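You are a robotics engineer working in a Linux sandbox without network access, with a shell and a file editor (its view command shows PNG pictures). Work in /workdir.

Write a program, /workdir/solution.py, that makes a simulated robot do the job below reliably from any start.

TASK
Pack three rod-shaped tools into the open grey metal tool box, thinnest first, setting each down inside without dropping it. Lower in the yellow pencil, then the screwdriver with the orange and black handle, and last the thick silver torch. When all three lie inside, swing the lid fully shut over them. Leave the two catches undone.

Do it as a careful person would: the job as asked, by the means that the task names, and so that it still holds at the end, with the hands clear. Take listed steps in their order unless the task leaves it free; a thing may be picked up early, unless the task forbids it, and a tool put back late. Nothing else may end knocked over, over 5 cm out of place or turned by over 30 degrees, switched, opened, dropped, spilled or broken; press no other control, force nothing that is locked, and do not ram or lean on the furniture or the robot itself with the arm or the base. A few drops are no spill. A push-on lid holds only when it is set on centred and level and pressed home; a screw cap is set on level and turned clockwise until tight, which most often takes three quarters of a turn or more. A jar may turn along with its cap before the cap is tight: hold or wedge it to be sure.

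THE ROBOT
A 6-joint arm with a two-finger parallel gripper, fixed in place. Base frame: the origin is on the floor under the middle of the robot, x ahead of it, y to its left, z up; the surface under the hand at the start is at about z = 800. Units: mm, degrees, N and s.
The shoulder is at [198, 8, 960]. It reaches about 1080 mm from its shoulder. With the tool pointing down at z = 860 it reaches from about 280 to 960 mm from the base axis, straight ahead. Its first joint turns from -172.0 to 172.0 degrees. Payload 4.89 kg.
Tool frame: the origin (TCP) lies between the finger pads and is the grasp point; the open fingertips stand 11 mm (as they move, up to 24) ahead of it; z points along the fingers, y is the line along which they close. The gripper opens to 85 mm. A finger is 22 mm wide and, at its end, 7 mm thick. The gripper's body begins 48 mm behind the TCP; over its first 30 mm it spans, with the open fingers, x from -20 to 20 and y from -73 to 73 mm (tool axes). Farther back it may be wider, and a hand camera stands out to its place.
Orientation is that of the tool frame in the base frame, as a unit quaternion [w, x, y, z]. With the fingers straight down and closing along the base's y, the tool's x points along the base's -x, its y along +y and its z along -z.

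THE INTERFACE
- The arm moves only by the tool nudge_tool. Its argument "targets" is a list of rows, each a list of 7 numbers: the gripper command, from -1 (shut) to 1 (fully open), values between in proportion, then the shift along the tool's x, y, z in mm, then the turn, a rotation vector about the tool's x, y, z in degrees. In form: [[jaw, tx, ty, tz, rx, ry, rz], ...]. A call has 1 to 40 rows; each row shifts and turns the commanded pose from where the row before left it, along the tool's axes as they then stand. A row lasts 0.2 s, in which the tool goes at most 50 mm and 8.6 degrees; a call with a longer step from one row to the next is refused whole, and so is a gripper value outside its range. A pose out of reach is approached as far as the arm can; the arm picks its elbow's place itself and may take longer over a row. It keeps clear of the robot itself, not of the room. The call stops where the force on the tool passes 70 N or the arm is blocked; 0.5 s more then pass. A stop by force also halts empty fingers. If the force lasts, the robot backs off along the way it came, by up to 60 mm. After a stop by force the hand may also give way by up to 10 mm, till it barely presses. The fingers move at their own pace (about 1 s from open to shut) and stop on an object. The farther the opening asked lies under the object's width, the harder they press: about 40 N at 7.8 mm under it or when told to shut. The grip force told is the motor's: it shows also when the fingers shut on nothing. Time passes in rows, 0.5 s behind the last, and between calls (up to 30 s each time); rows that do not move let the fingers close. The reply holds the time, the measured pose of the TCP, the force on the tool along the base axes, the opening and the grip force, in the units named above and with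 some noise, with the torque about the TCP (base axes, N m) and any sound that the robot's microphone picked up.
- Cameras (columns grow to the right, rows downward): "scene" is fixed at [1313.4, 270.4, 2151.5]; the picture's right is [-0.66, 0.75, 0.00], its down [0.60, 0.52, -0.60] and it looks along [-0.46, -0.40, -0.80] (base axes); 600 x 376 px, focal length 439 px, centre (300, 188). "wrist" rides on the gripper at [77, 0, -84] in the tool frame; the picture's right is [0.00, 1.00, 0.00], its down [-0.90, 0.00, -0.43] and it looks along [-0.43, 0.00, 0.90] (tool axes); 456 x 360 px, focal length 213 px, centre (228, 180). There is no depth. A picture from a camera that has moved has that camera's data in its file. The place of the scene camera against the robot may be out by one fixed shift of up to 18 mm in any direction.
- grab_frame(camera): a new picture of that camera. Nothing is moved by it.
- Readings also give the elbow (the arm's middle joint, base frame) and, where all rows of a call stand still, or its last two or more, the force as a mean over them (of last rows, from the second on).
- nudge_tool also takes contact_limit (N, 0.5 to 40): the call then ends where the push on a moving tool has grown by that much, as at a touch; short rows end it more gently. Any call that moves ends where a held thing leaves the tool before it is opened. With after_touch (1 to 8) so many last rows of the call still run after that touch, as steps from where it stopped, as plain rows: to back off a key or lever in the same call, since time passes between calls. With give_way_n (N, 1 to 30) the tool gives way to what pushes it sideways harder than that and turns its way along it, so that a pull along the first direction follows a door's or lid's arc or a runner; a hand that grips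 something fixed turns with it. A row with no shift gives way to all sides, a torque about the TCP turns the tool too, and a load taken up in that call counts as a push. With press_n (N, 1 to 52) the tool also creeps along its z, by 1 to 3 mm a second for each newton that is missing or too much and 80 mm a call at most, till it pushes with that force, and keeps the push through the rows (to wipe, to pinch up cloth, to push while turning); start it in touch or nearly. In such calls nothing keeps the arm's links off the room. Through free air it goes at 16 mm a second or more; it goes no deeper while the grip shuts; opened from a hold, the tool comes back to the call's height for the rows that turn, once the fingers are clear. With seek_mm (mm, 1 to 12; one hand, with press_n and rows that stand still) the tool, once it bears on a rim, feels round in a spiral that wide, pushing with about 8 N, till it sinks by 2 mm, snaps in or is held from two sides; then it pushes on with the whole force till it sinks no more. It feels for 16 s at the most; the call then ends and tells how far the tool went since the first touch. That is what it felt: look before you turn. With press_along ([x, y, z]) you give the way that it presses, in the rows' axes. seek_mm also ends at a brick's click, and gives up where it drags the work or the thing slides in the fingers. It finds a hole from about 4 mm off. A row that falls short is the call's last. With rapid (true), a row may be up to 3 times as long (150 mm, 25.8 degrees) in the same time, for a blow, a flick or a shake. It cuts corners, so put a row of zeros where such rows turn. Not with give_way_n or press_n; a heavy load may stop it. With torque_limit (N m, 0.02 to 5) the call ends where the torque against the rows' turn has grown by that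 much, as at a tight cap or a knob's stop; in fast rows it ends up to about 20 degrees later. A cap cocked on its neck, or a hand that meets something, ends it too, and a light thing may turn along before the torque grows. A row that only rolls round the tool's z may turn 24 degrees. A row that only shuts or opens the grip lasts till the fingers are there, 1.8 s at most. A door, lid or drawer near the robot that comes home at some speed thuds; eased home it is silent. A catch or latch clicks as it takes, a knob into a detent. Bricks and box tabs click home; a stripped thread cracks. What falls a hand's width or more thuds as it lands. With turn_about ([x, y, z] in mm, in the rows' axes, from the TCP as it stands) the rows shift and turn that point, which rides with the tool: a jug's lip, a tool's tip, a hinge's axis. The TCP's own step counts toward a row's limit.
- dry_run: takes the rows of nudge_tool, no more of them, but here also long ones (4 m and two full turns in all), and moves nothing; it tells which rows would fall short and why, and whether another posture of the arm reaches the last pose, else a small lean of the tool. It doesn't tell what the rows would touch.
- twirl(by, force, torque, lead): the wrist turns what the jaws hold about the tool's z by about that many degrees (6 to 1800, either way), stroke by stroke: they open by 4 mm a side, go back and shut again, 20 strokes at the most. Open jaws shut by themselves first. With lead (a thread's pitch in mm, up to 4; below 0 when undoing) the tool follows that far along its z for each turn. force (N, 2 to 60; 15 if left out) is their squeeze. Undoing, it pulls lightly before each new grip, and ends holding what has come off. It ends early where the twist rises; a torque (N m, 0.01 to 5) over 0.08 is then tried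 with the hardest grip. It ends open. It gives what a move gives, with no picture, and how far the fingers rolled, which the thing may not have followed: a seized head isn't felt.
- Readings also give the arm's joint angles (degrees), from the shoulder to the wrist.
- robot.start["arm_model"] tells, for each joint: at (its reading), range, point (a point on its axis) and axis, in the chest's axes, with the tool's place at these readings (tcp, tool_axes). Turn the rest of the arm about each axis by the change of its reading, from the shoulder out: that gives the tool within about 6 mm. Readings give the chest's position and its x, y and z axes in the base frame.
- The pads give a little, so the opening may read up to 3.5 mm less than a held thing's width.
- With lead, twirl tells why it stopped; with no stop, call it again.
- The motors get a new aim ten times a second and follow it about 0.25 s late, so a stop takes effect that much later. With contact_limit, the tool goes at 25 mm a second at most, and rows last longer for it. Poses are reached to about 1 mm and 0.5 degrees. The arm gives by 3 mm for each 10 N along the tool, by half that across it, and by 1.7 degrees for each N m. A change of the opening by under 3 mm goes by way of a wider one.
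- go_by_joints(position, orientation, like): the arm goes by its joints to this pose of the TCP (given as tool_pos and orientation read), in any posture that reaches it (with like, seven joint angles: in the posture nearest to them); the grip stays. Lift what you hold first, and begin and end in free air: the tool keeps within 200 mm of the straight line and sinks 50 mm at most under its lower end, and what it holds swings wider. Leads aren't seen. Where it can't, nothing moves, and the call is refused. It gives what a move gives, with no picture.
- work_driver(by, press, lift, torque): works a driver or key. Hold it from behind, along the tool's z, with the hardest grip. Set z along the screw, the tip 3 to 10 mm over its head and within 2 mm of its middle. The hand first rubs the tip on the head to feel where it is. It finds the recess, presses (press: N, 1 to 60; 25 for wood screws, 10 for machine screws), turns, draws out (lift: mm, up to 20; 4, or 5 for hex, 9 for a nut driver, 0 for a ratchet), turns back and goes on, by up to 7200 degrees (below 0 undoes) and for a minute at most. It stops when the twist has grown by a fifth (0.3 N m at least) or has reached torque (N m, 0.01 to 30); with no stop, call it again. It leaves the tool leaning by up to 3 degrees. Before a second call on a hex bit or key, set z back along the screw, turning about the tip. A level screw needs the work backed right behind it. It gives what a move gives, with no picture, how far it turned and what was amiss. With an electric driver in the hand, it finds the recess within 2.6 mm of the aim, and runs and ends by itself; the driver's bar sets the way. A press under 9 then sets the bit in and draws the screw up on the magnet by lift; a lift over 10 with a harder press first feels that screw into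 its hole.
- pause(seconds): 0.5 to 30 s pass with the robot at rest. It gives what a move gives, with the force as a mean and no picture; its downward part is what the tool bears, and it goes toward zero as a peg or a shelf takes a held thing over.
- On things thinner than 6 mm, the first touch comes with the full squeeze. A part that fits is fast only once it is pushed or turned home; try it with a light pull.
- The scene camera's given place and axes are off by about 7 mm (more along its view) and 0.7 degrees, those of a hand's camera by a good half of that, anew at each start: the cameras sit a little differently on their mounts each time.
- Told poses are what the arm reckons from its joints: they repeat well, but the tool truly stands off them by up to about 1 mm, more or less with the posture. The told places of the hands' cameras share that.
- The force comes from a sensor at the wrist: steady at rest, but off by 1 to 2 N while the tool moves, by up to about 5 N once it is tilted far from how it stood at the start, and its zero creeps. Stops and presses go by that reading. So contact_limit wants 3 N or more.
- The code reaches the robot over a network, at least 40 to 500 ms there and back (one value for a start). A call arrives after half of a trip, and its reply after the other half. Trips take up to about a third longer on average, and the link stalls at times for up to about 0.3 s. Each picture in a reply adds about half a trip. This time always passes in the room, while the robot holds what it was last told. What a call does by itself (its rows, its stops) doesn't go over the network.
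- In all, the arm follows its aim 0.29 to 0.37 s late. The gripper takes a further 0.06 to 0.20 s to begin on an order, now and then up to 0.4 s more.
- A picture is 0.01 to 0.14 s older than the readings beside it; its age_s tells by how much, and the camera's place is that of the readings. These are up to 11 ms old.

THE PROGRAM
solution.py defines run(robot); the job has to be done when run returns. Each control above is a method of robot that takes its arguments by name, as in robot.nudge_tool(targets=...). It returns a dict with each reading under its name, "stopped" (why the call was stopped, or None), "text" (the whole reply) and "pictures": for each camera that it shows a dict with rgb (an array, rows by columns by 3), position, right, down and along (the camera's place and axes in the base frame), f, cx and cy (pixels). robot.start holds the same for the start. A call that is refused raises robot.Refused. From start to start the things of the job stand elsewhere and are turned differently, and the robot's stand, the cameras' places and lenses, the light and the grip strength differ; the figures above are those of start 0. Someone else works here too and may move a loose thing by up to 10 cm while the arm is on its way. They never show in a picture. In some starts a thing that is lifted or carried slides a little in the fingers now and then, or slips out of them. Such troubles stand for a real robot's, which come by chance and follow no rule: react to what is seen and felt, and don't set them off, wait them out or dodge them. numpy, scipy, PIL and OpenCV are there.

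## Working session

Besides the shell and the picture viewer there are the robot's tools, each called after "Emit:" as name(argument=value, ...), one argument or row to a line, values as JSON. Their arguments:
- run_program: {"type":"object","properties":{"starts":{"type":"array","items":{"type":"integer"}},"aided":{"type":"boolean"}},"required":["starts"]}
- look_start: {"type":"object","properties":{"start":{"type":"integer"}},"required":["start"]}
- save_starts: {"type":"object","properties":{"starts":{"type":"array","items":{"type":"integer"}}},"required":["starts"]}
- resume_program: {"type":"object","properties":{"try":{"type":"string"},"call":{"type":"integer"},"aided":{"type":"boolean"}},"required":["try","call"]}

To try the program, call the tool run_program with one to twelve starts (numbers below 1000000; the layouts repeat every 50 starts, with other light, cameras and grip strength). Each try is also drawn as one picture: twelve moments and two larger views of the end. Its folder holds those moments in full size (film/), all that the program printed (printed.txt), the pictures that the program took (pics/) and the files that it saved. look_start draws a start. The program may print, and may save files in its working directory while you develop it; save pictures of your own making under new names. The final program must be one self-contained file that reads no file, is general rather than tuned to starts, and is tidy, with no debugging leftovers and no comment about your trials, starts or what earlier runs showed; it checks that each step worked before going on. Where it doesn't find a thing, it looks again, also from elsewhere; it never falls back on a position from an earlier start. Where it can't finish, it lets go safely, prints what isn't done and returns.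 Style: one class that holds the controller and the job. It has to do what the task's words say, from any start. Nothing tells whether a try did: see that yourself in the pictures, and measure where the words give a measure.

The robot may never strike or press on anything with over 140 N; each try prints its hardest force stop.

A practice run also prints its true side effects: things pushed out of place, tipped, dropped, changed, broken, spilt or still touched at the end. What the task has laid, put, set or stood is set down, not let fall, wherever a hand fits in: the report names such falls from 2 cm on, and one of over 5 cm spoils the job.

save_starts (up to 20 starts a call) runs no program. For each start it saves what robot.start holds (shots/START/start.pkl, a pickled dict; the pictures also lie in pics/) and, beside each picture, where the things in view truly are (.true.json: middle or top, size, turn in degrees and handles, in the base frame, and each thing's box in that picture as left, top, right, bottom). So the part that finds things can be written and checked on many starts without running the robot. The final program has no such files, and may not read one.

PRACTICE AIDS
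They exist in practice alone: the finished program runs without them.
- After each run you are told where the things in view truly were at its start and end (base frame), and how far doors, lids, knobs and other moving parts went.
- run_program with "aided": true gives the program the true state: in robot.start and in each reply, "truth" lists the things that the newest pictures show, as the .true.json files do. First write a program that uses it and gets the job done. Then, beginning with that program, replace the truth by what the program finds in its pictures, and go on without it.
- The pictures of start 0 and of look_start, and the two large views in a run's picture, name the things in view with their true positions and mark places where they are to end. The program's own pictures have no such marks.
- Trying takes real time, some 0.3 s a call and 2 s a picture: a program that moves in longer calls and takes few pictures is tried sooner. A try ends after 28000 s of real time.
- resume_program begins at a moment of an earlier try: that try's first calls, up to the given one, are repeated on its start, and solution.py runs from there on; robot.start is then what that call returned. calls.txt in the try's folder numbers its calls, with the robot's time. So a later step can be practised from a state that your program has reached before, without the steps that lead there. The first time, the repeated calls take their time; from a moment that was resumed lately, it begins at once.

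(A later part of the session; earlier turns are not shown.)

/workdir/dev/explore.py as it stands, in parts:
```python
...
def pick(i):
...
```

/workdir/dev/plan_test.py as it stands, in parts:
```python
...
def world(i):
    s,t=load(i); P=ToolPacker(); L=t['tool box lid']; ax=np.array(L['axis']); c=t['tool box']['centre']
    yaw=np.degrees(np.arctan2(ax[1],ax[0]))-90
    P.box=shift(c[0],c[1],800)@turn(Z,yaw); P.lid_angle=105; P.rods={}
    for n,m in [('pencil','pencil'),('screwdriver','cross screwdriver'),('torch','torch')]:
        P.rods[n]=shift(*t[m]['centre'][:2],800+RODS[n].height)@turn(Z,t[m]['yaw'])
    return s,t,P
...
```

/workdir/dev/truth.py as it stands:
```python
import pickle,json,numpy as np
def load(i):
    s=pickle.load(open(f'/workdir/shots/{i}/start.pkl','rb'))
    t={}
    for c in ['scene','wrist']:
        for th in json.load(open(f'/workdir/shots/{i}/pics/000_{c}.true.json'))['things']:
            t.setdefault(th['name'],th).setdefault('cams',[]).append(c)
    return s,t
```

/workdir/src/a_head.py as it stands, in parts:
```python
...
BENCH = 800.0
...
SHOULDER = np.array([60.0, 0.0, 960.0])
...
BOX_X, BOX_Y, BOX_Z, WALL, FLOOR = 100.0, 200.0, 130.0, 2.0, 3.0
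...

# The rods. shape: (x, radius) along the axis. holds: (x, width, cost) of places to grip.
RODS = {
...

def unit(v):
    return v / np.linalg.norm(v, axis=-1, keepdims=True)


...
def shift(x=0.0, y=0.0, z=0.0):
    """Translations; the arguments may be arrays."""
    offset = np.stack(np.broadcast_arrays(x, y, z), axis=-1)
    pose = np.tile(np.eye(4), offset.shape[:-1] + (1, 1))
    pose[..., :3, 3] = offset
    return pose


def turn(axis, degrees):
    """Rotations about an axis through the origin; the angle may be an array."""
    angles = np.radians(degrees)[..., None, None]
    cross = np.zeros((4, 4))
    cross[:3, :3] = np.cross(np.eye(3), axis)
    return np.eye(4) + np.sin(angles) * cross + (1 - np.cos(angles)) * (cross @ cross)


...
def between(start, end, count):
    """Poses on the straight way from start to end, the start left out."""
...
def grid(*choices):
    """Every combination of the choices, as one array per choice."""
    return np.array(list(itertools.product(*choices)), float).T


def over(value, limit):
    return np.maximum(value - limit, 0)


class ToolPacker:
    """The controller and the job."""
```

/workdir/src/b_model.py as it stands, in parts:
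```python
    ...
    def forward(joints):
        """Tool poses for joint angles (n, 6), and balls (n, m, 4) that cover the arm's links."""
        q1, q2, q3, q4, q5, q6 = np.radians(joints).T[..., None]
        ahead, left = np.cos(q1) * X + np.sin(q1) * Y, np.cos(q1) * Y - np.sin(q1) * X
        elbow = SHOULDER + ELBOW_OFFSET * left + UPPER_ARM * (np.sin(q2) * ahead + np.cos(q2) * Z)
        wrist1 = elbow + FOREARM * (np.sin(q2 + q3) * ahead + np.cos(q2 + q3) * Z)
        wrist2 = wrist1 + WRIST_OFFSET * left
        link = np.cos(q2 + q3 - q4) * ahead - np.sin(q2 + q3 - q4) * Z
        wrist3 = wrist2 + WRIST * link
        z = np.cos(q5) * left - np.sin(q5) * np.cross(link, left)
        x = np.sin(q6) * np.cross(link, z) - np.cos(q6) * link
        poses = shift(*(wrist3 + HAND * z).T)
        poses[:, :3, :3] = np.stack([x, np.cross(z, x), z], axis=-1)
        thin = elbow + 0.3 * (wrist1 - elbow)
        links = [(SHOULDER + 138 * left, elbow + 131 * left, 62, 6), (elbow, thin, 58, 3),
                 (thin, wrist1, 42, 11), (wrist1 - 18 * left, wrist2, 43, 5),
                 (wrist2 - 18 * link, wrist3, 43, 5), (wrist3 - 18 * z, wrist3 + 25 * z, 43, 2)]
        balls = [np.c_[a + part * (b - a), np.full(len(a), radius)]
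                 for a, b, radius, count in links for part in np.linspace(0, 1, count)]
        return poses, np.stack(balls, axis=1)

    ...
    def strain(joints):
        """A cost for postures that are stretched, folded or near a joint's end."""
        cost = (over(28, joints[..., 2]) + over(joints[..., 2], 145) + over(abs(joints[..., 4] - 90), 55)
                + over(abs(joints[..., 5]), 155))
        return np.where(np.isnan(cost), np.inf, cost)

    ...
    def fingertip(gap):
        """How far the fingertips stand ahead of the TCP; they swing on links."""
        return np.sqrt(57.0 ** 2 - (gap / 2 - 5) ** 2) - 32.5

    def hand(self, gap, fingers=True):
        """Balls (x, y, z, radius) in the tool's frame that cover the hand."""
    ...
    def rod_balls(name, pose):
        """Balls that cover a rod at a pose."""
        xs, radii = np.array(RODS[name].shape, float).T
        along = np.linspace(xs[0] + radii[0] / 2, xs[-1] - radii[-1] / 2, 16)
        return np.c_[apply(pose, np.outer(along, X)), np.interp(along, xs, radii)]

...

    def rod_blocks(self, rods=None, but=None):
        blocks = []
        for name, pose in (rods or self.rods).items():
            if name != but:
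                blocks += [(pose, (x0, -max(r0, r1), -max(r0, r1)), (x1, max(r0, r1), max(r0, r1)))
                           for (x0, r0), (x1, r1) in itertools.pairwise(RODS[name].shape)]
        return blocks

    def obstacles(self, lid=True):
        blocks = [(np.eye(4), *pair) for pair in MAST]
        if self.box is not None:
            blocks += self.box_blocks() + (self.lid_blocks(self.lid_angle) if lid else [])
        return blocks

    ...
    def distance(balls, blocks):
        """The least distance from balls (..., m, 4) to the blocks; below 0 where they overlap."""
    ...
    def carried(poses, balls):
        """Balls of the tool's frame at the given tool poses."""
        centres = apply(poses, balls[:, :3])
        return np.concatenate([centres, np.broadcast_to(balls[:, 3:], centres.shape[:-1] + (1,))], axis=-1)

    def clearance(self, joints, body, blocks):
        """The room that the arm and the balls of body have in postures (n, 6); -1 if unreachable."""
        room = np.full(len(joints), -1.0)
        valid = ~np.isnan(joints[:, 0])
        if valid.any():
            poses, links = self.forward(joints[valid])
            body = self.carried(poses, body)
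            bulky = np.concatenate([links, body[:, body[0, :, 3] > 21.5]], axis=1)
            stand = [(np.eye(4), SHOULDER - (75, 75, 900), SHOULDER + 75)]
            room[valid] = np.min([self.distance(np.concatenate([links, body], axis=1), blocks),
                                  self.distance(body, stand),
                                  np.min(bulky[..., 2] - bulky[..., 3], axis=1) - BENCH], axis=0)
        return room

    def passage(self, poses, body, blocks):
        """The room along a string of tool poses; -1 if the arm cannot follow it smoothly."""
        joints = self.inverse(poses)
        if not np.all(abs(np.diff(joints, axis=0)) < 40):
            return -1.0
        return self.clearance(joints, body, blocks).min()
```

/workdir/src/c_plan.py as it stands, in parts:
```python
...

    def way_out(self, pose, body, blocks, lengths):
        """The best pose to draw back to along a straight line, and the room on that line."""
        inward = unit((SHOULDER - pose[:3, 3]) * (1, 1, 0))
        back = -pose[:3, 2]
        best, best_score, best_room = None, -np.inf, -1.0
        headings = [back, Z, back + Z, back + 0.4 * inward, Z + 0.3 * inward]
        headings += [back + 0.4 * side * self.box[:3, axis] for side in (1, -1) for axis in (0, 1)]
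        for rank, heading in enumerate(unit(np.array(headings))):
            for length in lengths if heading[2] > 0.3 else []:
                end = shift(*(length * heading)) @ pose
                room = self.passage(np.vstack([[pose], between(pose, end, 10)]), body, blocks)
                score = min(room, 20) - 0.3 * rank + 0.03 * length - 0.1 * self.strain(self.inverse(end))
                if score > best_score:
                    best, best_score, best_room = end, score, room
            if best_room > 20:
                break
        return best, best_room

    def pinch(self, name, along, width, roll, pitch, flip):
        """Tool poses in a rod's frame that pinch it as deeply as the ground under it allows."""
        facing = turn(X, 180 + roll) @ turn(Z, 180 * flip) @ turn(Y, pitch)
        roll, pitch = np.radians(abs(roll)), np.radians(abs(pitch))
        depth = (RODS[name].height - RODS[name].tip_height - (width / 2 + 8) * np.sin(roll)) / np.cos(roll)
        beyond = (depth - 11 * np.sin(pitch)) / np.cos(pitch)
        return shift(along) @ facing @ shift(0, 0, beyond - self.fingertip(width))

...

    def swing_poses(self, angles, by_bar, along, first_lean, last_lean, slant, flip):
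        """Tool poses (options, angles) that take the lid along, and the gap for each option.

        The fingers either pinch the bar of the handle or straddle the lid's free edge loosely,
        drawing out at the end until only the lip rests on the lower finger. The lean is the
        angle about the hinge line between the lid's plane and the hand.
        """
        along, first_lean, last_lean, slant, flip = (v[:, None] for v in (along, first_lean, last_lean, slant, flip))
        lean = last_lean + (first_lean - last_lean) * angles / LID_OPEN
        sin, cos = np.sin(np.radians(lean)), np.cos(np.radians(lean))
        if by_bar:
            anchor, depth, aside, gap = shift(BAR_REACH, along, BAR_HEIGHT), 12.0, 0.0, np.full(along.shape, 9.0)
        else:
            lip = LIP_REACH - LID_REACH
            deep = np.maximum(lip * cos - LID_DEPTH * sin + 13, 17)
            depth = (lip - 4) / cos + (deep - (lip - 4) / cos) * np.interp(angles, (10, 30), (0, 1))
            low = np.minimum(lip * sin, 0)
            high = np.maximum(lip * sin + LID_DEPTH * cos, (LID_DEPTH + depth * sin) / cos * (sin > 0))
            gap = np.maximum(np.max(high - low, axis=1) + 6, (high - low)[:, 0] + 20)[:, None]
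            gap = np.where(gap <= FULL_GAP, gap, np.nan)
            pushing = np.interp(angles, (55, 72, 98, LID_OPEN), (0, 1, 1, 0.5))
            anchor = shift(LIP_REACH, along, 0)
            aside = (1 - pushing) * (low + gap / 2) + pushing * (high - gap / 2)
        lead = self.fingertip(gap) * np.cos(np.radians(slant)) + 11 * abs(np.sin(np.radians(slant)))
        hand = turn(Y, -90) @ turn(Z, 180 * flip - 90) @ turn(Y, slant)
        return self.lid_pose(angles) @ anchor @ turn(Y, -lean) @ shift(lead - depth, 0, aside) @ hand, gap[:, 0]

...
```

View /workdir/runs/008_start6/film.png

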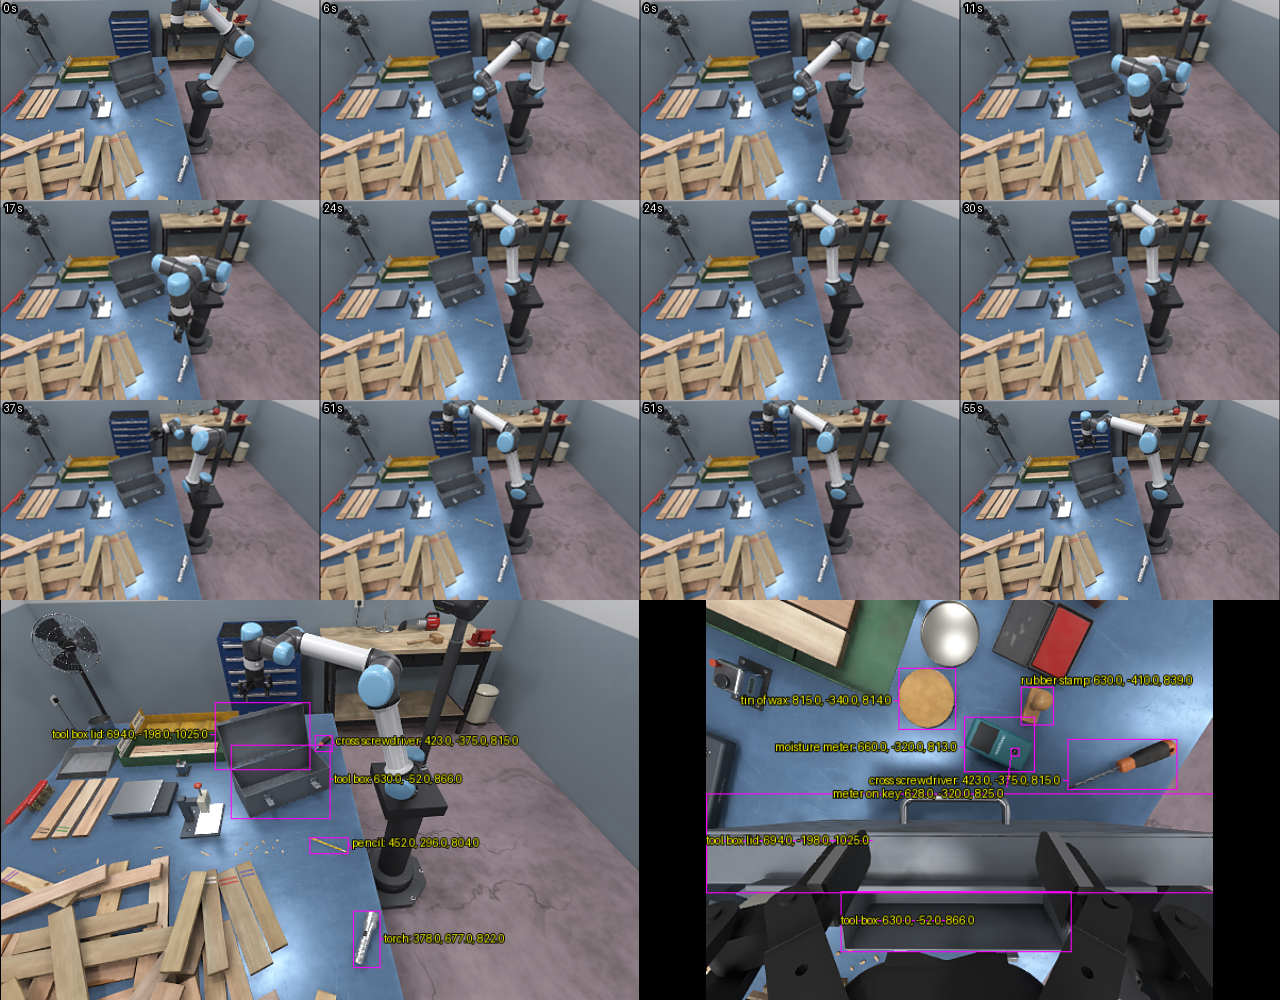

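```bash
cd /workdir; cat dev/explore.py; python3 - <<'E'
import sys; sys.path.insert(0,'dev')
from plan_test import *
for i in range(50):
    s,t,P=world(i); c=P.box[:2,3]-SHOULDER[:2]; az=np.degrees(np.arctan2(c[1],c[0])); yaw=np.degrees(np.arctan2(P.box[1,0],P.box[0,0]))
    print(i,int(np.hypot(*c)),int(az),int((yaw-az+180)%360-180),end=' | ')
E
```

```text
from plan_test import *
from scipy.optimize import differential_evolution
def place(i,name,flip):
    s,t,P=world(i); along,width,_=RODS[name].holds[0]; blocks=P.obstacles()
    def f(v):
        x,y,yaw,roll,pitch=v
        pin=P.pinch(name,along+0*x,width+0*x,0*x,pitch,flip+0*x)
        rods=P.box@shift(x,y,FLOOR+RODS[name].height)@turn(Z,yaw)
        poses=rods@turn(X,roll)@pin
        room=P.clearance(P.inverse(poses),P.hand(width+16),blocks)
        room[np.isnan(P.inverse(poses)[:,0])]=-200
        rr=P.distance(P.carried(rods,P.rod_balls(name,np.eye(4))),blocks)
        return -np.minimum(room,rr+5)
    r=differential_evolution(f,[(-80,80),(-150,150),(-180,180),(-32,32),(-60,60)],vectorized=True,updating='deferred',popsize=60,maxiter=80,seed=1,polish=False)
    return f'{i} {name} flip{flip} room {-r.fun:.0f} {r.x.round()}'
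def pick(i):
    s,t,P=world(i); name='screwdriver'; blocks=P.obstacles(); out=''
    for lo,hi,width in [(-85,-10,31),(15,90,6)]:
      for flip in (0,1):
        def f(v):
            al,roll,pitch,mis=v
            poses=P.rods[name]@shift(al)@turn(Z,mis)@P.pinch(name,0*al,width+0*al,roll,pitch,flip+0*al)
            room=P.clearance(P.inverse(poses),P.hand(width+16),blocks)
            room[np.isnan(P.inverse(poses)[:,0])]=-200
            return -room
        for M in (.1,25):
          r=differential_evolution(f,[(lo,hi),(-40,40),(-80,80),(-M,M)],vectorized=True,updating='deferred',popsize=60,maxiter=60,seed=1,polish=False)
          out+=f'\n{i} w{width} flip{flip} room {-r.fun:.0f} {r.x.round()}'
    return out
from multiprocessing import Pool
p=Pool(2)
for o in p.starmap(place,[(i,'torch',f) for i in (3,8,11,20,38,49) for f in (0,1)]): print(o)
for o in p.map(pick,[12,14]): print(o)
0 777 -34 -12 | 1 700 26 46 | 2 661 -38 140 | 3 705 43 170 | 4 713 -21 -72 | 5 703 21 126 | 6 572 -5 -61 | 7 662 -22 -83 | 8 697 -58 -163 | 9 858 -24 -6 | 10 576 29 -68 | 11 590 20 170 | 12 758 -59 -30 | 13 848 27 -71 | 14 758 -59 -30 | 15 681 -21 120 | 16 897 -68 19 | 17 800 25 12 | 18 788 -56 105 | 19 667 -34 81 | 20 591 22 -159 | 21 701 -73 129 | 22 756 27 118 | 23 714 -32 108 | 24 669 -22 33 | 25 897 -64 14 | 26 849 24 -77 | 27 554 -8 111 | 28 763 -52 118 | 29 739 -18 -65 | 30 739 3 92 | 31 799 19 -78 | 32 723 -42 92 | 33 765 5 -77 | 34 694 10 -6 | 35 653 -45 -8 | 36 785 30 30 | 37 891 -25 25 | 38 627 -19 -175 | 39 815 26 -72 | 40 733 -50 95 | 41 714 -31 96 | 42 646 -54 -78 | 43 661 -5 95 | 44 620 28 7 | 45 870 23 24 | 46 746 17 -65 | 47 630 0 -71 | 48 671 -13 93 | 49 656 -49 -177 | 
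```

```bash
cd /workdir; cat > dev/explore2.py <<'E'
from plan_test import *
from scipy.optimize import differential_evolution
def inverse(poses,side):
        x, z = poses[..., :3, 0], poses[..., :3, 2]
        wrist3 = poses[..., :3, 3] - HAND * z - SHOULDER
        with np.errstate(invalid="ignore", divide="ignore"):
            q1 = np.arctan2(wrist3[..., 1], wrist3[..., 0]) - np.arcsin(
                (ELBOW_OFFSET + WRIST_OFFSET) / np.hypot(wrist3[..., 0], wrist3[..., 1]))
            cos1, sin1 = np.cos(q1)[..., None], np.sin(q1)[..., None]
            ahead, left = cos1 * X + sin1 * Y, cos1 * Y - sin1 * X
            link = side*unit(np.cross(z, left))
            wrist1 = wrist3 - WRIST * link
            out, up = dot(wrist1, ahead), wrist1[..., 2]
            q3 = np.arccos((out ** 2 + up ** 2 - UPPER_ARM ** 2 - FOREARM ** 2) / (2 * UPPER_ARM * FOREARM))
            q2 = np.arctan2(out, up) - np.arctan2(FOREARM * np.sin(q3), UPPER_ARM + FOREARM * np.cos(q3))
            q4 = q2 + q3 - np.arctan2(-link[..., 2], dot(link, ahead))
            q6 = np.arctan2(dot(x, np.cross(link, z)), -dot(x, link))
            joints = np.degrees(np.stack([q1, q2, q3, q4, side*np.arccos(dot(z, left)), q6], axis=-1))
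            joints[..., 3] = (joints[..., 3] + 76) % 360 - 76
            t=joints.copy(); t[...,4]=abs(t[...,4])
            joints[~np.all((t > JOINT_MIN) & (t < JOINT_MAX), axis=-1)] = np.nan
        return joints
def place(i,name,side,lift):
    s,t,P=world(i); along,width,_=RODS[name].holds[0]; blocks=P.obstacles(); best=None
    for flip in (0,1):
      def f(v,show=False):
        x,y,yaw,roll,pitch=v
        pin=P.pinch(name,along+0*x,width+0*x,0*x,pitch,flip+0*x)
        rods=P.box@shift(x,y,FLOOR+RODS[name].height+lift)@turn(Z,yaw)
        poses=rods@turn(X,roll)@pin
        q=inverse(poses,side)
        if show: return q[0].round()
        room=P.clearance(q,P.hand(width+16),blocks)
        room[np.isnan(q[:,0])]=-200
        rr=P.distance(P.carried(rods,P.rod_balls(name,np.eye(4))),blocks)
        return -np.minimum(room,rr+5)
      r=differential_evolution(f,[(-80,80),(-150,150),(-180,180),(-32,32),(-60,60)],vectorized=True,updating='deferred',popsize=60,maxiter=60,seed=1,polish=False)
      if best is None or r.fun<best[0].fun: best=r,flip,f(r.x[:,None],True)
    r,flip,q=best
    return f'{i} {name} side{side} lift{lift} flip{flip} room {-r.fun:.0f} {r.x.round()} {q}'
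if __name__=='__main__':
  from multiprocessing import Pool
  p=Pool(2)
  for o in p.starmap(place,[(i,'torch',s,l) for i in (3,8,11,20,38,49) for s,l in ((-1,0),(1,0),(1,15))]): print(o)
E
cd dev; OMP_NUM_THREADS=1 python3 explore2.py
```

```text
3 torch side-1 lift0 flip1 room 26 [-2. 94. 46. -3. 28.] [ 17.  56.  53. -60. -64. -60.]
3 torch side1 lift0 flip0 room 19 [ 20.  59. 125.  11. -37.] [  17.   43.   79.   96.   61. -152.]
3 torch side1 lift15 flip0 room 24 [ 28.  36. -67.  -3.  36.] [17. 42. 77. 96. 62. 43.]
8 torch side-1 lift0 flip0 room 12 [-16.  33. -96. -18.  36.] [ -86.   79.   18.  265.  -51. -138.]
8 torch side1 lift0 flip0 room -5 [-40. 137. -89. -17.  52.] [-91.  69.  32.  61.  50.  17.]
8 torch side1 lift15 flip0 room -5 [-16. 137. -90. -22.  50.] [-93.  61.  47.  70.  48.  14.]
11 torch side-1 lift0 flip1 room 32 [-5. 87. 48. -2. 28.] [-11.  42.  81. -49. -63. -67.]
11 torch side1 lift0 flip1 room 15 [-10.  98. 133.   3.  31.] [-9. 34. 91. 98. 74. 23.]
11 torch side1 lift15 flip1 room 21 [  5.  89. 136.   3.  36.] [-9. 35. 88. 90. 73. 19.]
20 torch side-1 lift0 flip1 room 17 [ -24. -107.  -52.    3.   20.] [  25.   42.   77.  -46. -103.   31.]
20 torch side1 lift0 flip1 room 5 [   3. -122.  148.  -17.   26.] [25. 35. 89. 94. 98. 20.]
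20 torch side1 lift15 flip1 room 13 [  18. -124.  139.  -22.   28.] [24. 35. 87. 87. 97. 30.]
38 torch side-1 lift0 flip0 room 10 [ -14.   87. -133.   -2.   25.] [-50.  50.  66. -58. -66. -81.]
38 torch side1 lift0 flip1 room -3 [ 19. -81.  63. -27. -15.] [-21.  44.  72.  86.  95. 108.]
38 torch side1 lift15 flip1 room 6 [   4. -127.  135.  -24.   22.] [-18.  44.  71.  82.  92.  47.]
49 torch side-1 lift0 flip1 room 12 [ -7. 101.  37.  -6.  32.] [-80.  55.  58. -60. -59. -66.]
49 torch side1 lift0 flip0 room -0 [  14.   69. -126.   26.   20.] [-78.  40.  83.  98.  68.  95.]
49 torch side1 lift15 flip0 room 6 [ 35.  53. -60. -12.  36.] [-78.  40.  80.  92.  65.  18.]
```

```bash
cd /workdir; python3 - <<'E'
import re
s=open('src/a_head.py').read()
a=s.index('# The rods.'); b=s.index('def unit')
s=s[:a]+'''# The rods. shape: (x, radius) along the axis. hold: the first, best and last x to grip at.
# width: at that place. tip_height: what the fingertips keep from the ground under the rod.
RODS = {
    "pencil": SimpleNamespace(
        height=4.0, width=8.0, hold=(-68, 0, 62), most_roll=8, tip_height=0.8,
        shape=[(-86, 4), (86, 4)]),
    "screwdriver": SimpleNamespace(
        height=15.5, width=31.0, hold=(-85, -48, -25), most_roll=32, tip_height=3.0,
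        shape=[(-102, 15), (-45, 16), (0, 13), (8, 4), (102, 4)]),
    "torch": SimpleNamespace(
        height=19.0, width=27.0, hold=(-50, -10, 5), most_roll=32, tip_height=4.0,
        shape=[(-84, 14), (22, 14), (43, 21), (84, 21)]),
}
GRASP_PLAY, RELEASE_PLAY = 24.0, 14.0       # how much wider than a rod the fingers open


class Stuck(Exception):
    """A step of the job cannot be done."""


'''+s[b:]
s=s.replace('''class ToolPacker:''','''def search(cost, seeds, spread, keep=24, rounds=8, children=32):
    """Improve the cheapest seeds (n, k) by ever smaller random steps.

    cost takes k arrays. Returns the improved seeds and their costs, cheapest first.
    """
    random = np.random.default_rng(0)
    costs = np.concatenate([cost(*part.T) for part in np.array_split(seeds, 1 + len(seeds) // 2000)])
    best = seeds[np.argsort(costs)[:keep]]
    each = np.arange(len(best))
    for size in np.geomspace(1, 0.1, rounds):
        steps = random.normal(0, size, (len(best), children, len(spread))) * spread
        steps[:, 0] = 0
        tried = best[:, None] + steps * (random.random(steps.shape) < 0.6)
        costs = cost(*tried.reshape(-1, len(spread)).T).reshape(len(best), children)
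        best, costs = tried[each, costs.argmin(axis=1)], costs.min(axis=1)
    order = np.argsort(costs)
    return best[order], costs[order]


class ToolPacker:''')
open('src/a_head.py','w').write(s)

s=open('src/b_model.py').read()
s=s.replace("(thin, wrist1, 42, 11), (wrist1 - 18 * left, wrist2, 43, 5),","(thin, wrist1, 40, 14), (wrist1 - 18 * left, wrist2, 42, 6),")
s=s.replace("(wrist2 - 18 * link, wrist3, 43, 5), (wrist3 - 18 * z, wrist3 + 25 * z, 43, 2)]","(wrist2 - 10 * link, wrist3, 42, 5), (wrist3 - 18 * z, wrist3 + 25 * z, 42, 2)]")
s=s.replace("room = np.full(len(joints), -1.0)","room = np.full(len(joints), -100.0)").replace("-1 if unreachable","below 0 if they have none").replace("; -1 if the arm cannot","; below 0 if the arm cannot").replace("return -1.0","return -100.0")
open('src/b_model.py','w').write(s)

s=open('src/c_plan.py').read()
a=s.index('    def pinch(self'); b=s.index('    def swing_poses')
new='''    def pinch(self, name, along, roll, pitch, flip):
        """Tool poses in a rod's frame that pinch it as deeply as the ground under it allows."""
        spec = RODS[name]
        facing = turn(X, 180 + roll) @ turn(Z, 180 * flip) @ turn(Y, pitch)
        roll, pitch = np.radians(abs(roll)), np.radians(abs(pitch))
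        depth = (spec.height - spec.tip_height - (spec.width / 2 + 8) * np.sin(roll)) / np.cos(roll)
        beyond = (depth - 11 * np.sin(pitch)) / np.cos(pitch)
        return shift(along) @ facing @ shift(0, 0, beyond - self.fingertip(spec.width))

    def grasp_cost(self, name, along, roll, pitch, flip):
        spec = RODS[name]
        joints = self.inverse(self.rods[name] @ self.pinch(name, along, roll, pitch, flip))
        room = self.clearance(joints, self.hand(spec.width + GRASP_PLAY), self.obstacles() + self.rod_blocks(but=name))
        first, best, last = spec.hold
        beyond = over(first, along) + over(along, last) + over(abs(roll), spec.most_roll) + over(abs(pitch), 65)
        return (0.15 * abs(along - best) + abs(roll) * (0.3 + 8 / spec.most_roll) + 0.3 * abs(pitch)
                + over(abs(pitch), 30) + 50 * beyond + self.strain(joints) + cramp(room))

    def placing(self, name, grip, x, y, yaw, roll, lift):
        """The rod's and the tool's poses for laying the rod at (x, y, yaw) in the box.

        The hand is rolled about the rod by roll. lift holds it above the floor, for where the
        arm has no room to come lower; so does a finger that would stand lower than the rod.
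        """
        spec = RODS[name]
        held = turn(X, roll - grip[1]) @ self.pinch(name, *grip)
        tips = self.carried(held, self.hand(spec.width + RELEASE_PLAY / 2))
        sunk = over(-spec.height, np.min(tips[..., 2] - tips[..., 3], axis=-1))
        lift = np.maximum(lift, sunk)
        rod = self.box @ shift(x, y, FLOOR + spec.height + lift) @ turn(Z, yaw)
        return rod, rod @ held, lift

    def placing_cost(self, name, grip, x, y, yaw, roll, lift):
        rod, pose, lift = self.placing(name, grip, x, y, yaw, roll, lift)
        joints, blocks = self.inverse(pose), self.obstacles()
        hand = self.hand(RODS[name].width + RELEASE_PLAY)
        rod = self.carried(rod, self.rod_balls(name, np.eye(4)))
        room = np.minimum(self.clearance(joints, hand, blocks), self.distance(rod, blocks))
        low = np.concatenate([rod, self.carried(pose, hand[hand[:, 2] > -5])], axis=1)
        cost = (self.strain(joints) + cramp(room) + 0.3 * abs(roll) + 4 * lift + 5 * over(lift, 16)
                + 50 * (over(lift, 35) + over(abs(x), BOX_X - 20) + over(abs(y), BOX_Y - 20)))
        for other in RODS.keys() - {name}:
            spare = self.distance(low, self.slots.get(other, []) + self.rod_blocks(only=other))
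            cost += over(18, spare) * 0.5 + over(4, spare) * 2 + (spare < 0) * RODS[other].width
        return cost

    @staticmethod
    def placing_seeds(count):
        return np.random.default_rng(1).uniform((-40, -130, 0, -25, 0), (40, 130, 360, 25, 0), (count, 5))

    def reserve_slots(self):
        """Keep room in the box for each rod and the fingers on it, the thickest choosing first."""
        self.slots = {}
        for name in ("torch", "screwdriver"):
            along = RODS[name].hold[1]

            def cost(pitch, flip, *place):
                return 0.3 * abs(pitch) + self.placing_cost(name, (along, 0 * pitch, pitch, flip), *place)

            grips = np.resize(grid((0, 15, -15, 30, -30), (0, 1)).T, (4000, 2))
            pitch, flip, *place = search(cost, np.c_[grips, self.placing_seeds(4000)], (8, 0, *PLACING_SPREAD))[0][0]
            rod, reach = self.placing(name, (along, 0.0, pitch, flip), *place)[0], RODS[name].width / 2 + 16
            self.slots[name] = self.rod_blocks({name: rod}) + [(rod, (along - 11, -reach, -10), (along + 11, reach, 0))]

    def plan_pick(self, name):
        """The grip that is cheapest together with the placing it allows, and the route to it."""
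        spec = RODS[name]
        grips = grid(spec.hold, np.linspace(-1, 1, 7) * spec.most_roll, range(-60, 61, 10), (0, 1)).T
        costs = self.grasp_cost(name, *grips.T)
        if np.isinf(costs.min()):
            return None
        odds = 1 / (20 + costs - costs.min()) ** 3
        grips = np.random.default_rng(2).choice(grips, 6000, p=odds / odds.sum())

        def cost(*choice):
            return self.grasp_cost(name, *choice[:4]) + self.placing_cost(name, choice[:4], *choice[4:])

        blocks, hand = self.obstacles() + self.rod_blocks(but=name), self.hand(spec.width + GRASP_PLAY)
        choices, costs = search(cost, np.c_[grips, self.placing_seeds(6000)], (12, 5, 8, 0, *PLACING_SPREAD), rounds=12)
        for choice, c in zip(choices, costs):
            grip = choice[:4]
            held = self.pinch(name, *grip)
            body = np.vstack([hand, self.rod_balls(name, np.linalg.inv(held))])
            hover = self.way_out(self.rods[name] @ held, body, blocks, (130, 90))
            route = hover is not None and self.route(self.joints, self.inverse(hover), hand)
            if route:
                return SimpleNamespace(grip=grip, place=choice[4:], route=route, cost=c,
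                                       back=hover @ np.linalg.inv(self.rods[name] @ held))
        return None

    def plan_placing(self, name, pick):
        """Where to lay the held rod, the pose to start down from, and the route to that."""
        width = RODS[name].width
        rod = self.rod_balls(name, np.linalg.inv(self.pinch(name, *pick.grip)))
        seeds = np.vstack([pick.place, self.placing_seeds(4000)])
        for place, c in zip(*search(lambda *place: self.placing_cost(name, pick.grip, *place), seeds, PLACING_SPREAD)):
            lying, pose, lift = self.placing(name, pick.grip, *place)
            rise = BENCH + BOX_Z + 70 - lying[2, 3]
            hover = self.way_out(pose, np.vstack([self.hand(width + RELEASE_PLAY), rod]), self.obstacles(), (rise,))
            route = hover is not None and self.route(self.joints, self.inverse(hover), np.vstack([self.hand(width), rod]))
            if route:
                return SimpleNamespace(place=place, rod=lying, pose=pose, hover=hover, lift=lift, route=route, cost=c)
        return None

'''
s=s[:a]+new+s[b:]
a=s.index('    def way_out'); b=s.index('    def pinch')
s=s[:a]+'''    def way_out(self, pose, body, blocks, lengths):
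        """The best pose to draw back to along a straight line, or None if there is no room."""
        inward = unit((SHOULDER - pose[:3, 3]) * (1, 1, 0))
        back = -pose[:3, 2]
        here = self.passage(pose[None], body, blocks)
        best, best_score = None, -np.inf
        headings = [back, Z, back + Z, back + 0.4 * inward, Z + 0.3 * inward]
        headings += [up + 0.4 * side * self.box[:3, axis] for up in (back, Z) for side in (1, -1) for axis in (0, 1)]
        for rank, heading in enumerate(unit(np.array(headings))):
            for length in lengths if heading[2] > 0.3 else []:
                end = shift(*(length * heading)) @ pose
                room = self.passage(between(pose, end, 14), body, blocks)
                score = min(room, 20) - 0.3 * rank + 0.03 * length - 0.1 * self.strain(self.inverse(end))
                if min(room, here) > 1 and room > min(here - 3, 12) and score > best_score:
                    best, best_score = end, score
        return best

'''+s[b:]
open('src/c_plan.py','w').write(s)

s=open('src/a_head.py').read()
s=s.replace('''

class Stuck''','''PLACING_SPREAD = (10, 20, 12, 7, 4)         # steps of the search for x, y, yaw, roll and lift


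class Stuck''',1).replace("fingers open\n\nPLACING","fingers open\nPLACING")
s=s.replace('''def search(''','''def cramp(room):
    """A cost for having little room."""
    return over(22, room) + 3 * over(12, room) + 12 * over(5, room)


def search(''')
s=s.replace("angles = np.radians(degrees)[..., None, None]","angles = np.asarray(np.radians(degrees))[..., None, None]")
open('src/a_head.py','w').write(s)
s=open('src/b_model.py').read()
s=s.replace('''    def rod_blocks(self, rods=None, but=None):
        blocks = []
        for name, pose in (rods or self.rods).items():
            if name != but:''','''    def rod_blocks(self, rods=None, but=None, only=None):
        blocks = []
        for name, pose in (rods or self.rods).items():
            if name != but and only in (None, name):''')
open('src/b_model.py','w').write(s)
E
cat > dev/plan_test.py <<'E'
import sys,time; sys.path.insert(0,'/workdir/dev')
from truth import load
exec(''.join(open(f'/workdir/src/{n}.py').read() for n in ['a_head','b_model','c_plan']))
def world(i):
    s,t=load(i); P=ToolPacker(); L=t['tool box lid']; ax=np.array(L['axis']); c=t['tool box']['centre']
    yaw=np.degrees(np.arctan2(ax[1],ax[0]))-90
    P.box=shift(c[0],c[1],800)@turn(Z,yaw); P.lid_angle=105; P.rods={}; P.slots={}
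    for n,m in [('pencil','pencil'),('screwdriver','cross screwdriver'),('torch','torch')]:
        P.rods[n]=shift(*t[m]['centre'][:2],800+RODS[n].height)@turn(Z,t[m]['yaw'])
    P.joints=np.delete(s['joint angles'],2)
    return s,t,P
f=lambda z:','.join(str(int(v)) for v in z)
def one(i):
    s,t,P=world(i); out=f'{i:2d}'; t0=time.time()
    P.reserve_slots()
    for n in RODS:
        P.slots.pop(n,None)
        g=P.plan_pick(n); p=None
        if g:
            P.joints=g.route[-1]; p=P.plan_placing(n,g)
            r1=P.passage((P.rods[n]@P.pinch(n,*g.grip))[None],P.hand(RODS[n].width+24),P.obstacles())
        if p:
            P.rods[n]=shift(0,0,-p.lift)@p.rod; P.joints=p.route[-1]
            r2=P.passage(p.pose[None],np.vstack([P.hand(RODS[n].width+14),P.rod_balls(n,np.linalg.inv(p.pose)@p.rod)]),P.obstacles())
            sp=P.distance(P.rod_balls(n,P.rods[n]),P.rod_blocks(but=n))
            out+=f' | {f(g.grip[:3])} r{min(r1,99):.0f}> {f(p.place[:4])} L{p.lift:.0f} r{r2:.0f} s{min(sp,99):.0f}'
        else: out+=' | FAIL'+('p' if g else 'g')
    return out+f' {time.time()-t0:.0f}s'
if __name__=='__main__':
    from multiprocessing import Pool
    for o in Pool(2).imap(one,map(int,sys.argv[1:]) if len(sys.argv)>1 else range(50)): print(o,flush=True)
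E
OMP_NUM_THREADS=1 python3 dev/plan_test.py 0 1 3 8 11 20 38 49 12 14 5 21
```

```text
 0 | 0,0,0 r98> 14,-95,62,0 L0 r22 s99 | -47,0,0 r98> -24,66,244,0 L0 r26 s99 | -9,0,0 r98> 17,19,60,0 L0 r22 s23 9s
 1 | 48,0,23 r80> -1,-35,328,0 L0 r21 s99 | -41,1,-3 r90> -3,-93,133,0 L0 r21 s18 | -10,0,0 r98> -4,57,122,0 L0 r33 s27 10s
 3 | -48,-1,26 r26> 13,121,137,2 L0 r16 s99 | -49,-13,38 r43> 0,-45,302,-27 L0 r13 s88 | -13,24,28 r94> 15,53,303,-8 L0 r21 s13 8s
 8 | FAILp | FAILp | FAILp 10s
11 | -14,-4,24 r39> -24,45,308,-21 L1 r12 s99 | -52,16,-6 r97> 1,-65,114,-26 L0 r15 s18 | -9,11,25 r22> 0,107,137,0 L0 r14 s26 11s
20 | -27,-5,24 r23> 4,-107,146,-20 L2 r5 s99 | -42,-31,-20 r27> 14,-13,125,-29 L0 r5 s31 | -47,-14,20 r98> -11,-87,127,-20 L7 r10 s-3 9s
38 | FAILp | -65,-31,13 r97> -23,16,122,-24 L8 r5 s99 | -32,-31,25 r91> 0,-120,140,-20 L1 r5 s31 10s
49 | FAILp | -40,-25,22 r53> -13,-98,138,-15 L17 r5 s99 | -50,29,20 r96> 11,31,235,28 L0 r4 s16 10s
12 | 0,0,0 r64> 14,-93,60,0 L0 r22 s99 | FAILg | -9,0,0 r98> -9,12,236,0 L0 r26 s51 9s
14 | 0,0,0 r98> 10,-97,240,0 L0 r24 s99 | -82,-29,-40 r22> 15,87,67,18 L0 r14 s57 | -10,0,2 r98> 0,-42,48,0 L0 r29 s5 10s
 5 | 41,5,-41 r21> 39,94,250,9 L0 r20 s99 | -48,0,-9 r56> -6,-86,128,0 L0 r22 s69 | -15,0,0 r29> -10,90,247,2 L0 r22 s18 12s
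21 | 2,-2,-30 r21> -33,52,120,-8 L0 r17 s99 | -47,0,6 r26> 24,62,297,2 L0 r22 s38 | -10,0,0 r47> 1,-88,316,0 L0 r23 s38 12s
```

```bash
cd /workdir; cat > dev/explore3.py <<'E'
from plan_test import *
import plan_test
from explore2 import inverse as inv2
def one(i,side,name):
    s,t,P=world(i); spec=RODS[name]
    JOINT_MIN[3]=-63; JOINT_MAX[3]=270
    P.inverse=lambda poses: inv2(poses,side)
    st=ToolPacker.strain
    P.strain=lambda j: 0.2*st(np.concatenate([j[...,:4],abs(j[...,4:5]),j[...,5:]],-1))
    P.rods={}
    r=np.random.default_rng(0); n=12000
    seeds=np.c_[r.uniform(spec.hold[0],spec.hold[2],n),r.uniform(-55,55,n),r.integers(0,2,n),P.placing_seeds(n)]
    def cost(al,pitch,flip,*place):
        return P.placing_cost(name,(al,np.clip(place[3],-spec.most_roll,spec.most_roll),pitch,flip),*place)+50*(over(spec.hold[0],al)+over(al,spec.hold[2]))
    b,c=search(cost,seeds,(12,8,0,*PLACING_SPREAD),keep=40,rounds=20)
    b=b[0]; grip=(b[0],np.clip(b[6],-spec.most_roll,spec.most_roll),b[1],b[2])
    rod,pose,lift=P.placing(name,grip,*b[3:])
    r2=P.passage(pose[None],np.vstack([P.hand(spec.width+14),P.rod_balls(name,np.linalg.inv(pose)@rod)]),P.obstacles())
    return f'{i} {side} {name} {f(b[:7])} L{lift:.0f} r{r2:.0f} q {f(P.inverse(pose))}'
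from multiprocessing import Pool
for o in Pool(2).starmap(one,[(i,s,n) for i in (8,20,38,49) for s in (1,-1) for n in RODS]): print(o)
E
cd dev; OMP_NUM_THREADS=1 python3 explore3.py
```

```text
8 1 pencil -59,18,0,-1,154,273,0 L0 r1 q -87,57,48,90,77,39
8 1 screwdriver -48,66,0,19,76,270,-23 L0 r-0 q -95,70,32,42,47,-4
8 1 torch -32,67,0,-7,98,270,-25 L0 r-1 q -93,77,19,35,45,-6
8 -1 pencil 37,37,1,-21,12,61,-1 L0 r13 q -85,77,20,264,-54,-109
8 -1 screwdriver -60,-41,1,-34,-16,243,1 L0 r13 q -85,78,20,262,-50,67
8 -1 torch -41,-41,1,-23,1,245,0 L0 r13 q -85,78,20,262,-50,65
20 1 pencil -53,36,1,2,-133,191,7 L1 r5 q 24,36,88,88,101,-28
20 1 screwdriver -82,-24,0,-13,-76,126,-24 L0 r9 q 23,35,87,89,94,-139
20 1 torch -45,27,1,-2,-103,148,-20 L0 r9 q 25,35,88,90,100,22
20 -1 pencil -25,21,1,-26,-106,303,0 L0 r17 q 24,41,78,-42,-103,36
20 -1 screwdriver -33,18,0,-37,-53,109,2 L0 r16 q 24,41,77,-46,-103,50
20 -1 torch -9,20,1,-27,-96,300,0 L0 r17 q 24,41,77,-45,-102,38
38 1 pencil -26,30,1,10,-137,210,14 L13 r5 q -17,43,71,82,96,-35
38 1 screwdriver -62,-14,0,0,-77,117,-29 L4 r5 q -18,43,70,81,91,-117
38 1 torch -17,24,1,12,-124,141,-22 L4 r5 q -18,43,71,82,92,40
38 -1 pencil 0,29,1,-12,82,42,-4 L0 r13 q -51,52,63,-62,-59,-77
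38 -1 screwdriver -60,36,1,6,119,38,-3 L0 r10 q -50,53,63,-56,-54,-71
38 -1 torch 4,24,0,-5,101,237,-8 L0 r10 q -49,49,66,-56,-65,-92
49 1 pencil -63,32,0,-4,165,268,0 L0 r1 q -88,47,69,94,65,45
49 1 screwdriver -83,30,0,22,-25,251,25 L4 r5 q -78,39,81,89,65,77
49 1 torch -8,27,0,46,53,248,27 L4 r6 q -78,39,81,89,67,80
49 -1 pencil 1,26,1,-11,93,41,-1 L0 r13 q -79,53,59,-60,-63,-72
49 -1 screwdriver -33,29,1,4,115,40,-2 L0 r13 q -79,54,58,-59,-61,-70
49 -1 torch 1,30,0,-10,87,225,2 L0 r14 q -79,54,58,-62,-59,-76
```

```bash
cd /workdir; python3 - <<'E'
s=open('src/c_plan.py').read()
a=s.index('    def placing(self'); b=s.index('    @staticmethod\n    def placing_seeds')
s=s[:a]+'''    def placing(self, name, grip, x, y, yaw, roll, tilt):
        """The rod's and the tool's poses for laying the rod at (x, y, yaw) in the box.

        The hand is rolled about the rod by roll. Where the arm has no room to come right down,
        tilt sets the rod on one end with the held end a little higher. Also gives by how much
        the rod's middle then still settles.
        """
        spec = RODS[name]
        held = turn(X, roll - grip[1]) @ self.pinch(name, *grip)
        tips = self.carried(turn(Y, tilt) @ held, self.hand(spec.width + RELEASE_PLAY / 2))
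        sunk = -spec.height - np.min(tips[..., 2] - tips[..., 3], axis=-1)
        settle = np.maximum(spec.shape[-1][0] * np.sin(np.radians(abs(tilt))), sunk)
        rod = self.box @ shift(x, y, FLOOR + spec.height + settle) @ turn(Z, yaw) @ turn(Y, tilt)
        return rod, rod @ held, settle

    def placing_cost(self, name, grip, x, y, yaw, roll, tilt):
        rod, pose, settle = self.placing(name, grip, x, y, yaw, roll, tilt)
        joints, blocks = self.inverse(pose), self.obstacles()
        hand = self.hand(RODS[name].width + RELEASE_PLAY)
        rod = self.carried(rod, self.rod_balls(name, np.eye(4)))
        room = np.minimum(self.clearance(joints, hand, blocks), self.distance(rod, blocks))
        low = np.concatenate([rod, self.carried(pose, hand[hand[:, 2] > -5])], axis=1)
        cost = (self.strain(joints) + cramp(room) + 0.3 * abs(roll) + 3.5 * settle + 8 * over(settle, 15)
                + 50 * (over(settle, 30) + over(abs(x), BOX_X - 20) + over(abs(y), BOX_Y - 20)))
        for other in RODS.keys() - {name}:
            spare = self.distance(low, self.slots.get(other, []) + self.rod_blocks(only=other))
            cost += over(18, spare) * 0.5 + over(4, spare) * 2 + (spare < 0) * RODS[other].width
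        return cost

'''+s[b:]
s=s.replace('''        return np.random.default_rng(1).uniform((-40, -130, 0, -25, 0), (40, 130, 360, 25, 0), (count, 5))''','''        random = np.random.default_rng(1)
        return np.c_[random.uniform((-40, -130, 0, -25), (40, 130, 360, 25), (count, 4)),
                     random.choice((0, 0, 0, 10, -10), count)]''')
s=s.replace("lying, pose, lift = self.placing","lying, pose, settle = self.placing").replace("lift=lift","settle=settle")
open('src/c_plan.py','w').write(s)
s=open('src/a_head.py').read()
s=s.replace("(10, 20, 12, 7, 4)         # steps of the search for x, y, yaw, roll and lift","(10, 20, 12, 7, 3)         # steps of the search for x, y, yaw, roll and tilt")
s=s.replace("hold=(-68, 0, 62)","hold=(-74, 0, 62)").replace("hold=(-85, -48, -25)","hold=(-88, -48, -20)").replace("hold=(-50, -10, 5)","hold=(-68, -10, 5)")
open('src/a_head.py','w').write(s)
s=open('dev/plan_test.py').read()
s=s.replace("P.rods[n]=shift(0,0,-p.lift)@p.rod","P.rods[n]=P.box@shift(*p.place[:2],3+RODS[n].height)@turn(Z,p.place[2])").replace("L{p.lift:.0f}","L{p.settle:.0f}").replace("f(p.place[:4])","f(p.place)")
open('dev/plan_test.py','w').write(s)
E
OMP_NUM_THREADS=1 python3 dev/plan_test.py 3 8 11 20 38 49
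```

```text
 3 | -3,0,18 r28> 14,100,140,7,0 L0 r14 s99 | -83,4,31 r80> -33,-47,245,25,0 L1 r16 s35 | -18,20,14 r89> -22,79,235,13,3 L5 r12 s-3 9s
 8 | FAILp | -80,-21,9 r35> -34,-94,123,-16,11 L20 r5 s99 | -67,-23,24 r26> 38,-79,61,-19,13 L19 r5 s-14 10s
11 | -6,3,17 r22> 14,-131,41,-14,0 L0 r7 s99 | -57,19,8 r98> -23,0,124,-21,0 L0 r13 s12 | -26,4,26 r22> -9,96,127,11,0 L0 r16 s40 10s
20 | -70,0,21 r34> -12,-97,132,-19,5 L9 r11 s99 | -46,-22,-23 r24> 12,-34,229,26,4 L8 r5 s4 | -6,29,26 r86> 19,-112,226,20,-4 L6 r11 s-3 8s
38 | 60,5,18 r98> 39,-74,110,-30,-10 L15 r7 s99 | -83,27,-6 r93> -11,83,113,-24,8 L15 r10 s-4 | -64,-26,10 r98> -22,-79,124,-21,6 L9 r12 s24 9s
49 | -63,0,7 r22> -9,61,206,31,9 L14 r7 s99 | -68,21,5 r25> -27,-87,123,-21,8 L15 r8 s21 | -63,21,29 r23> 2,106,129,16,7 L10 r11 s-3 10s
```

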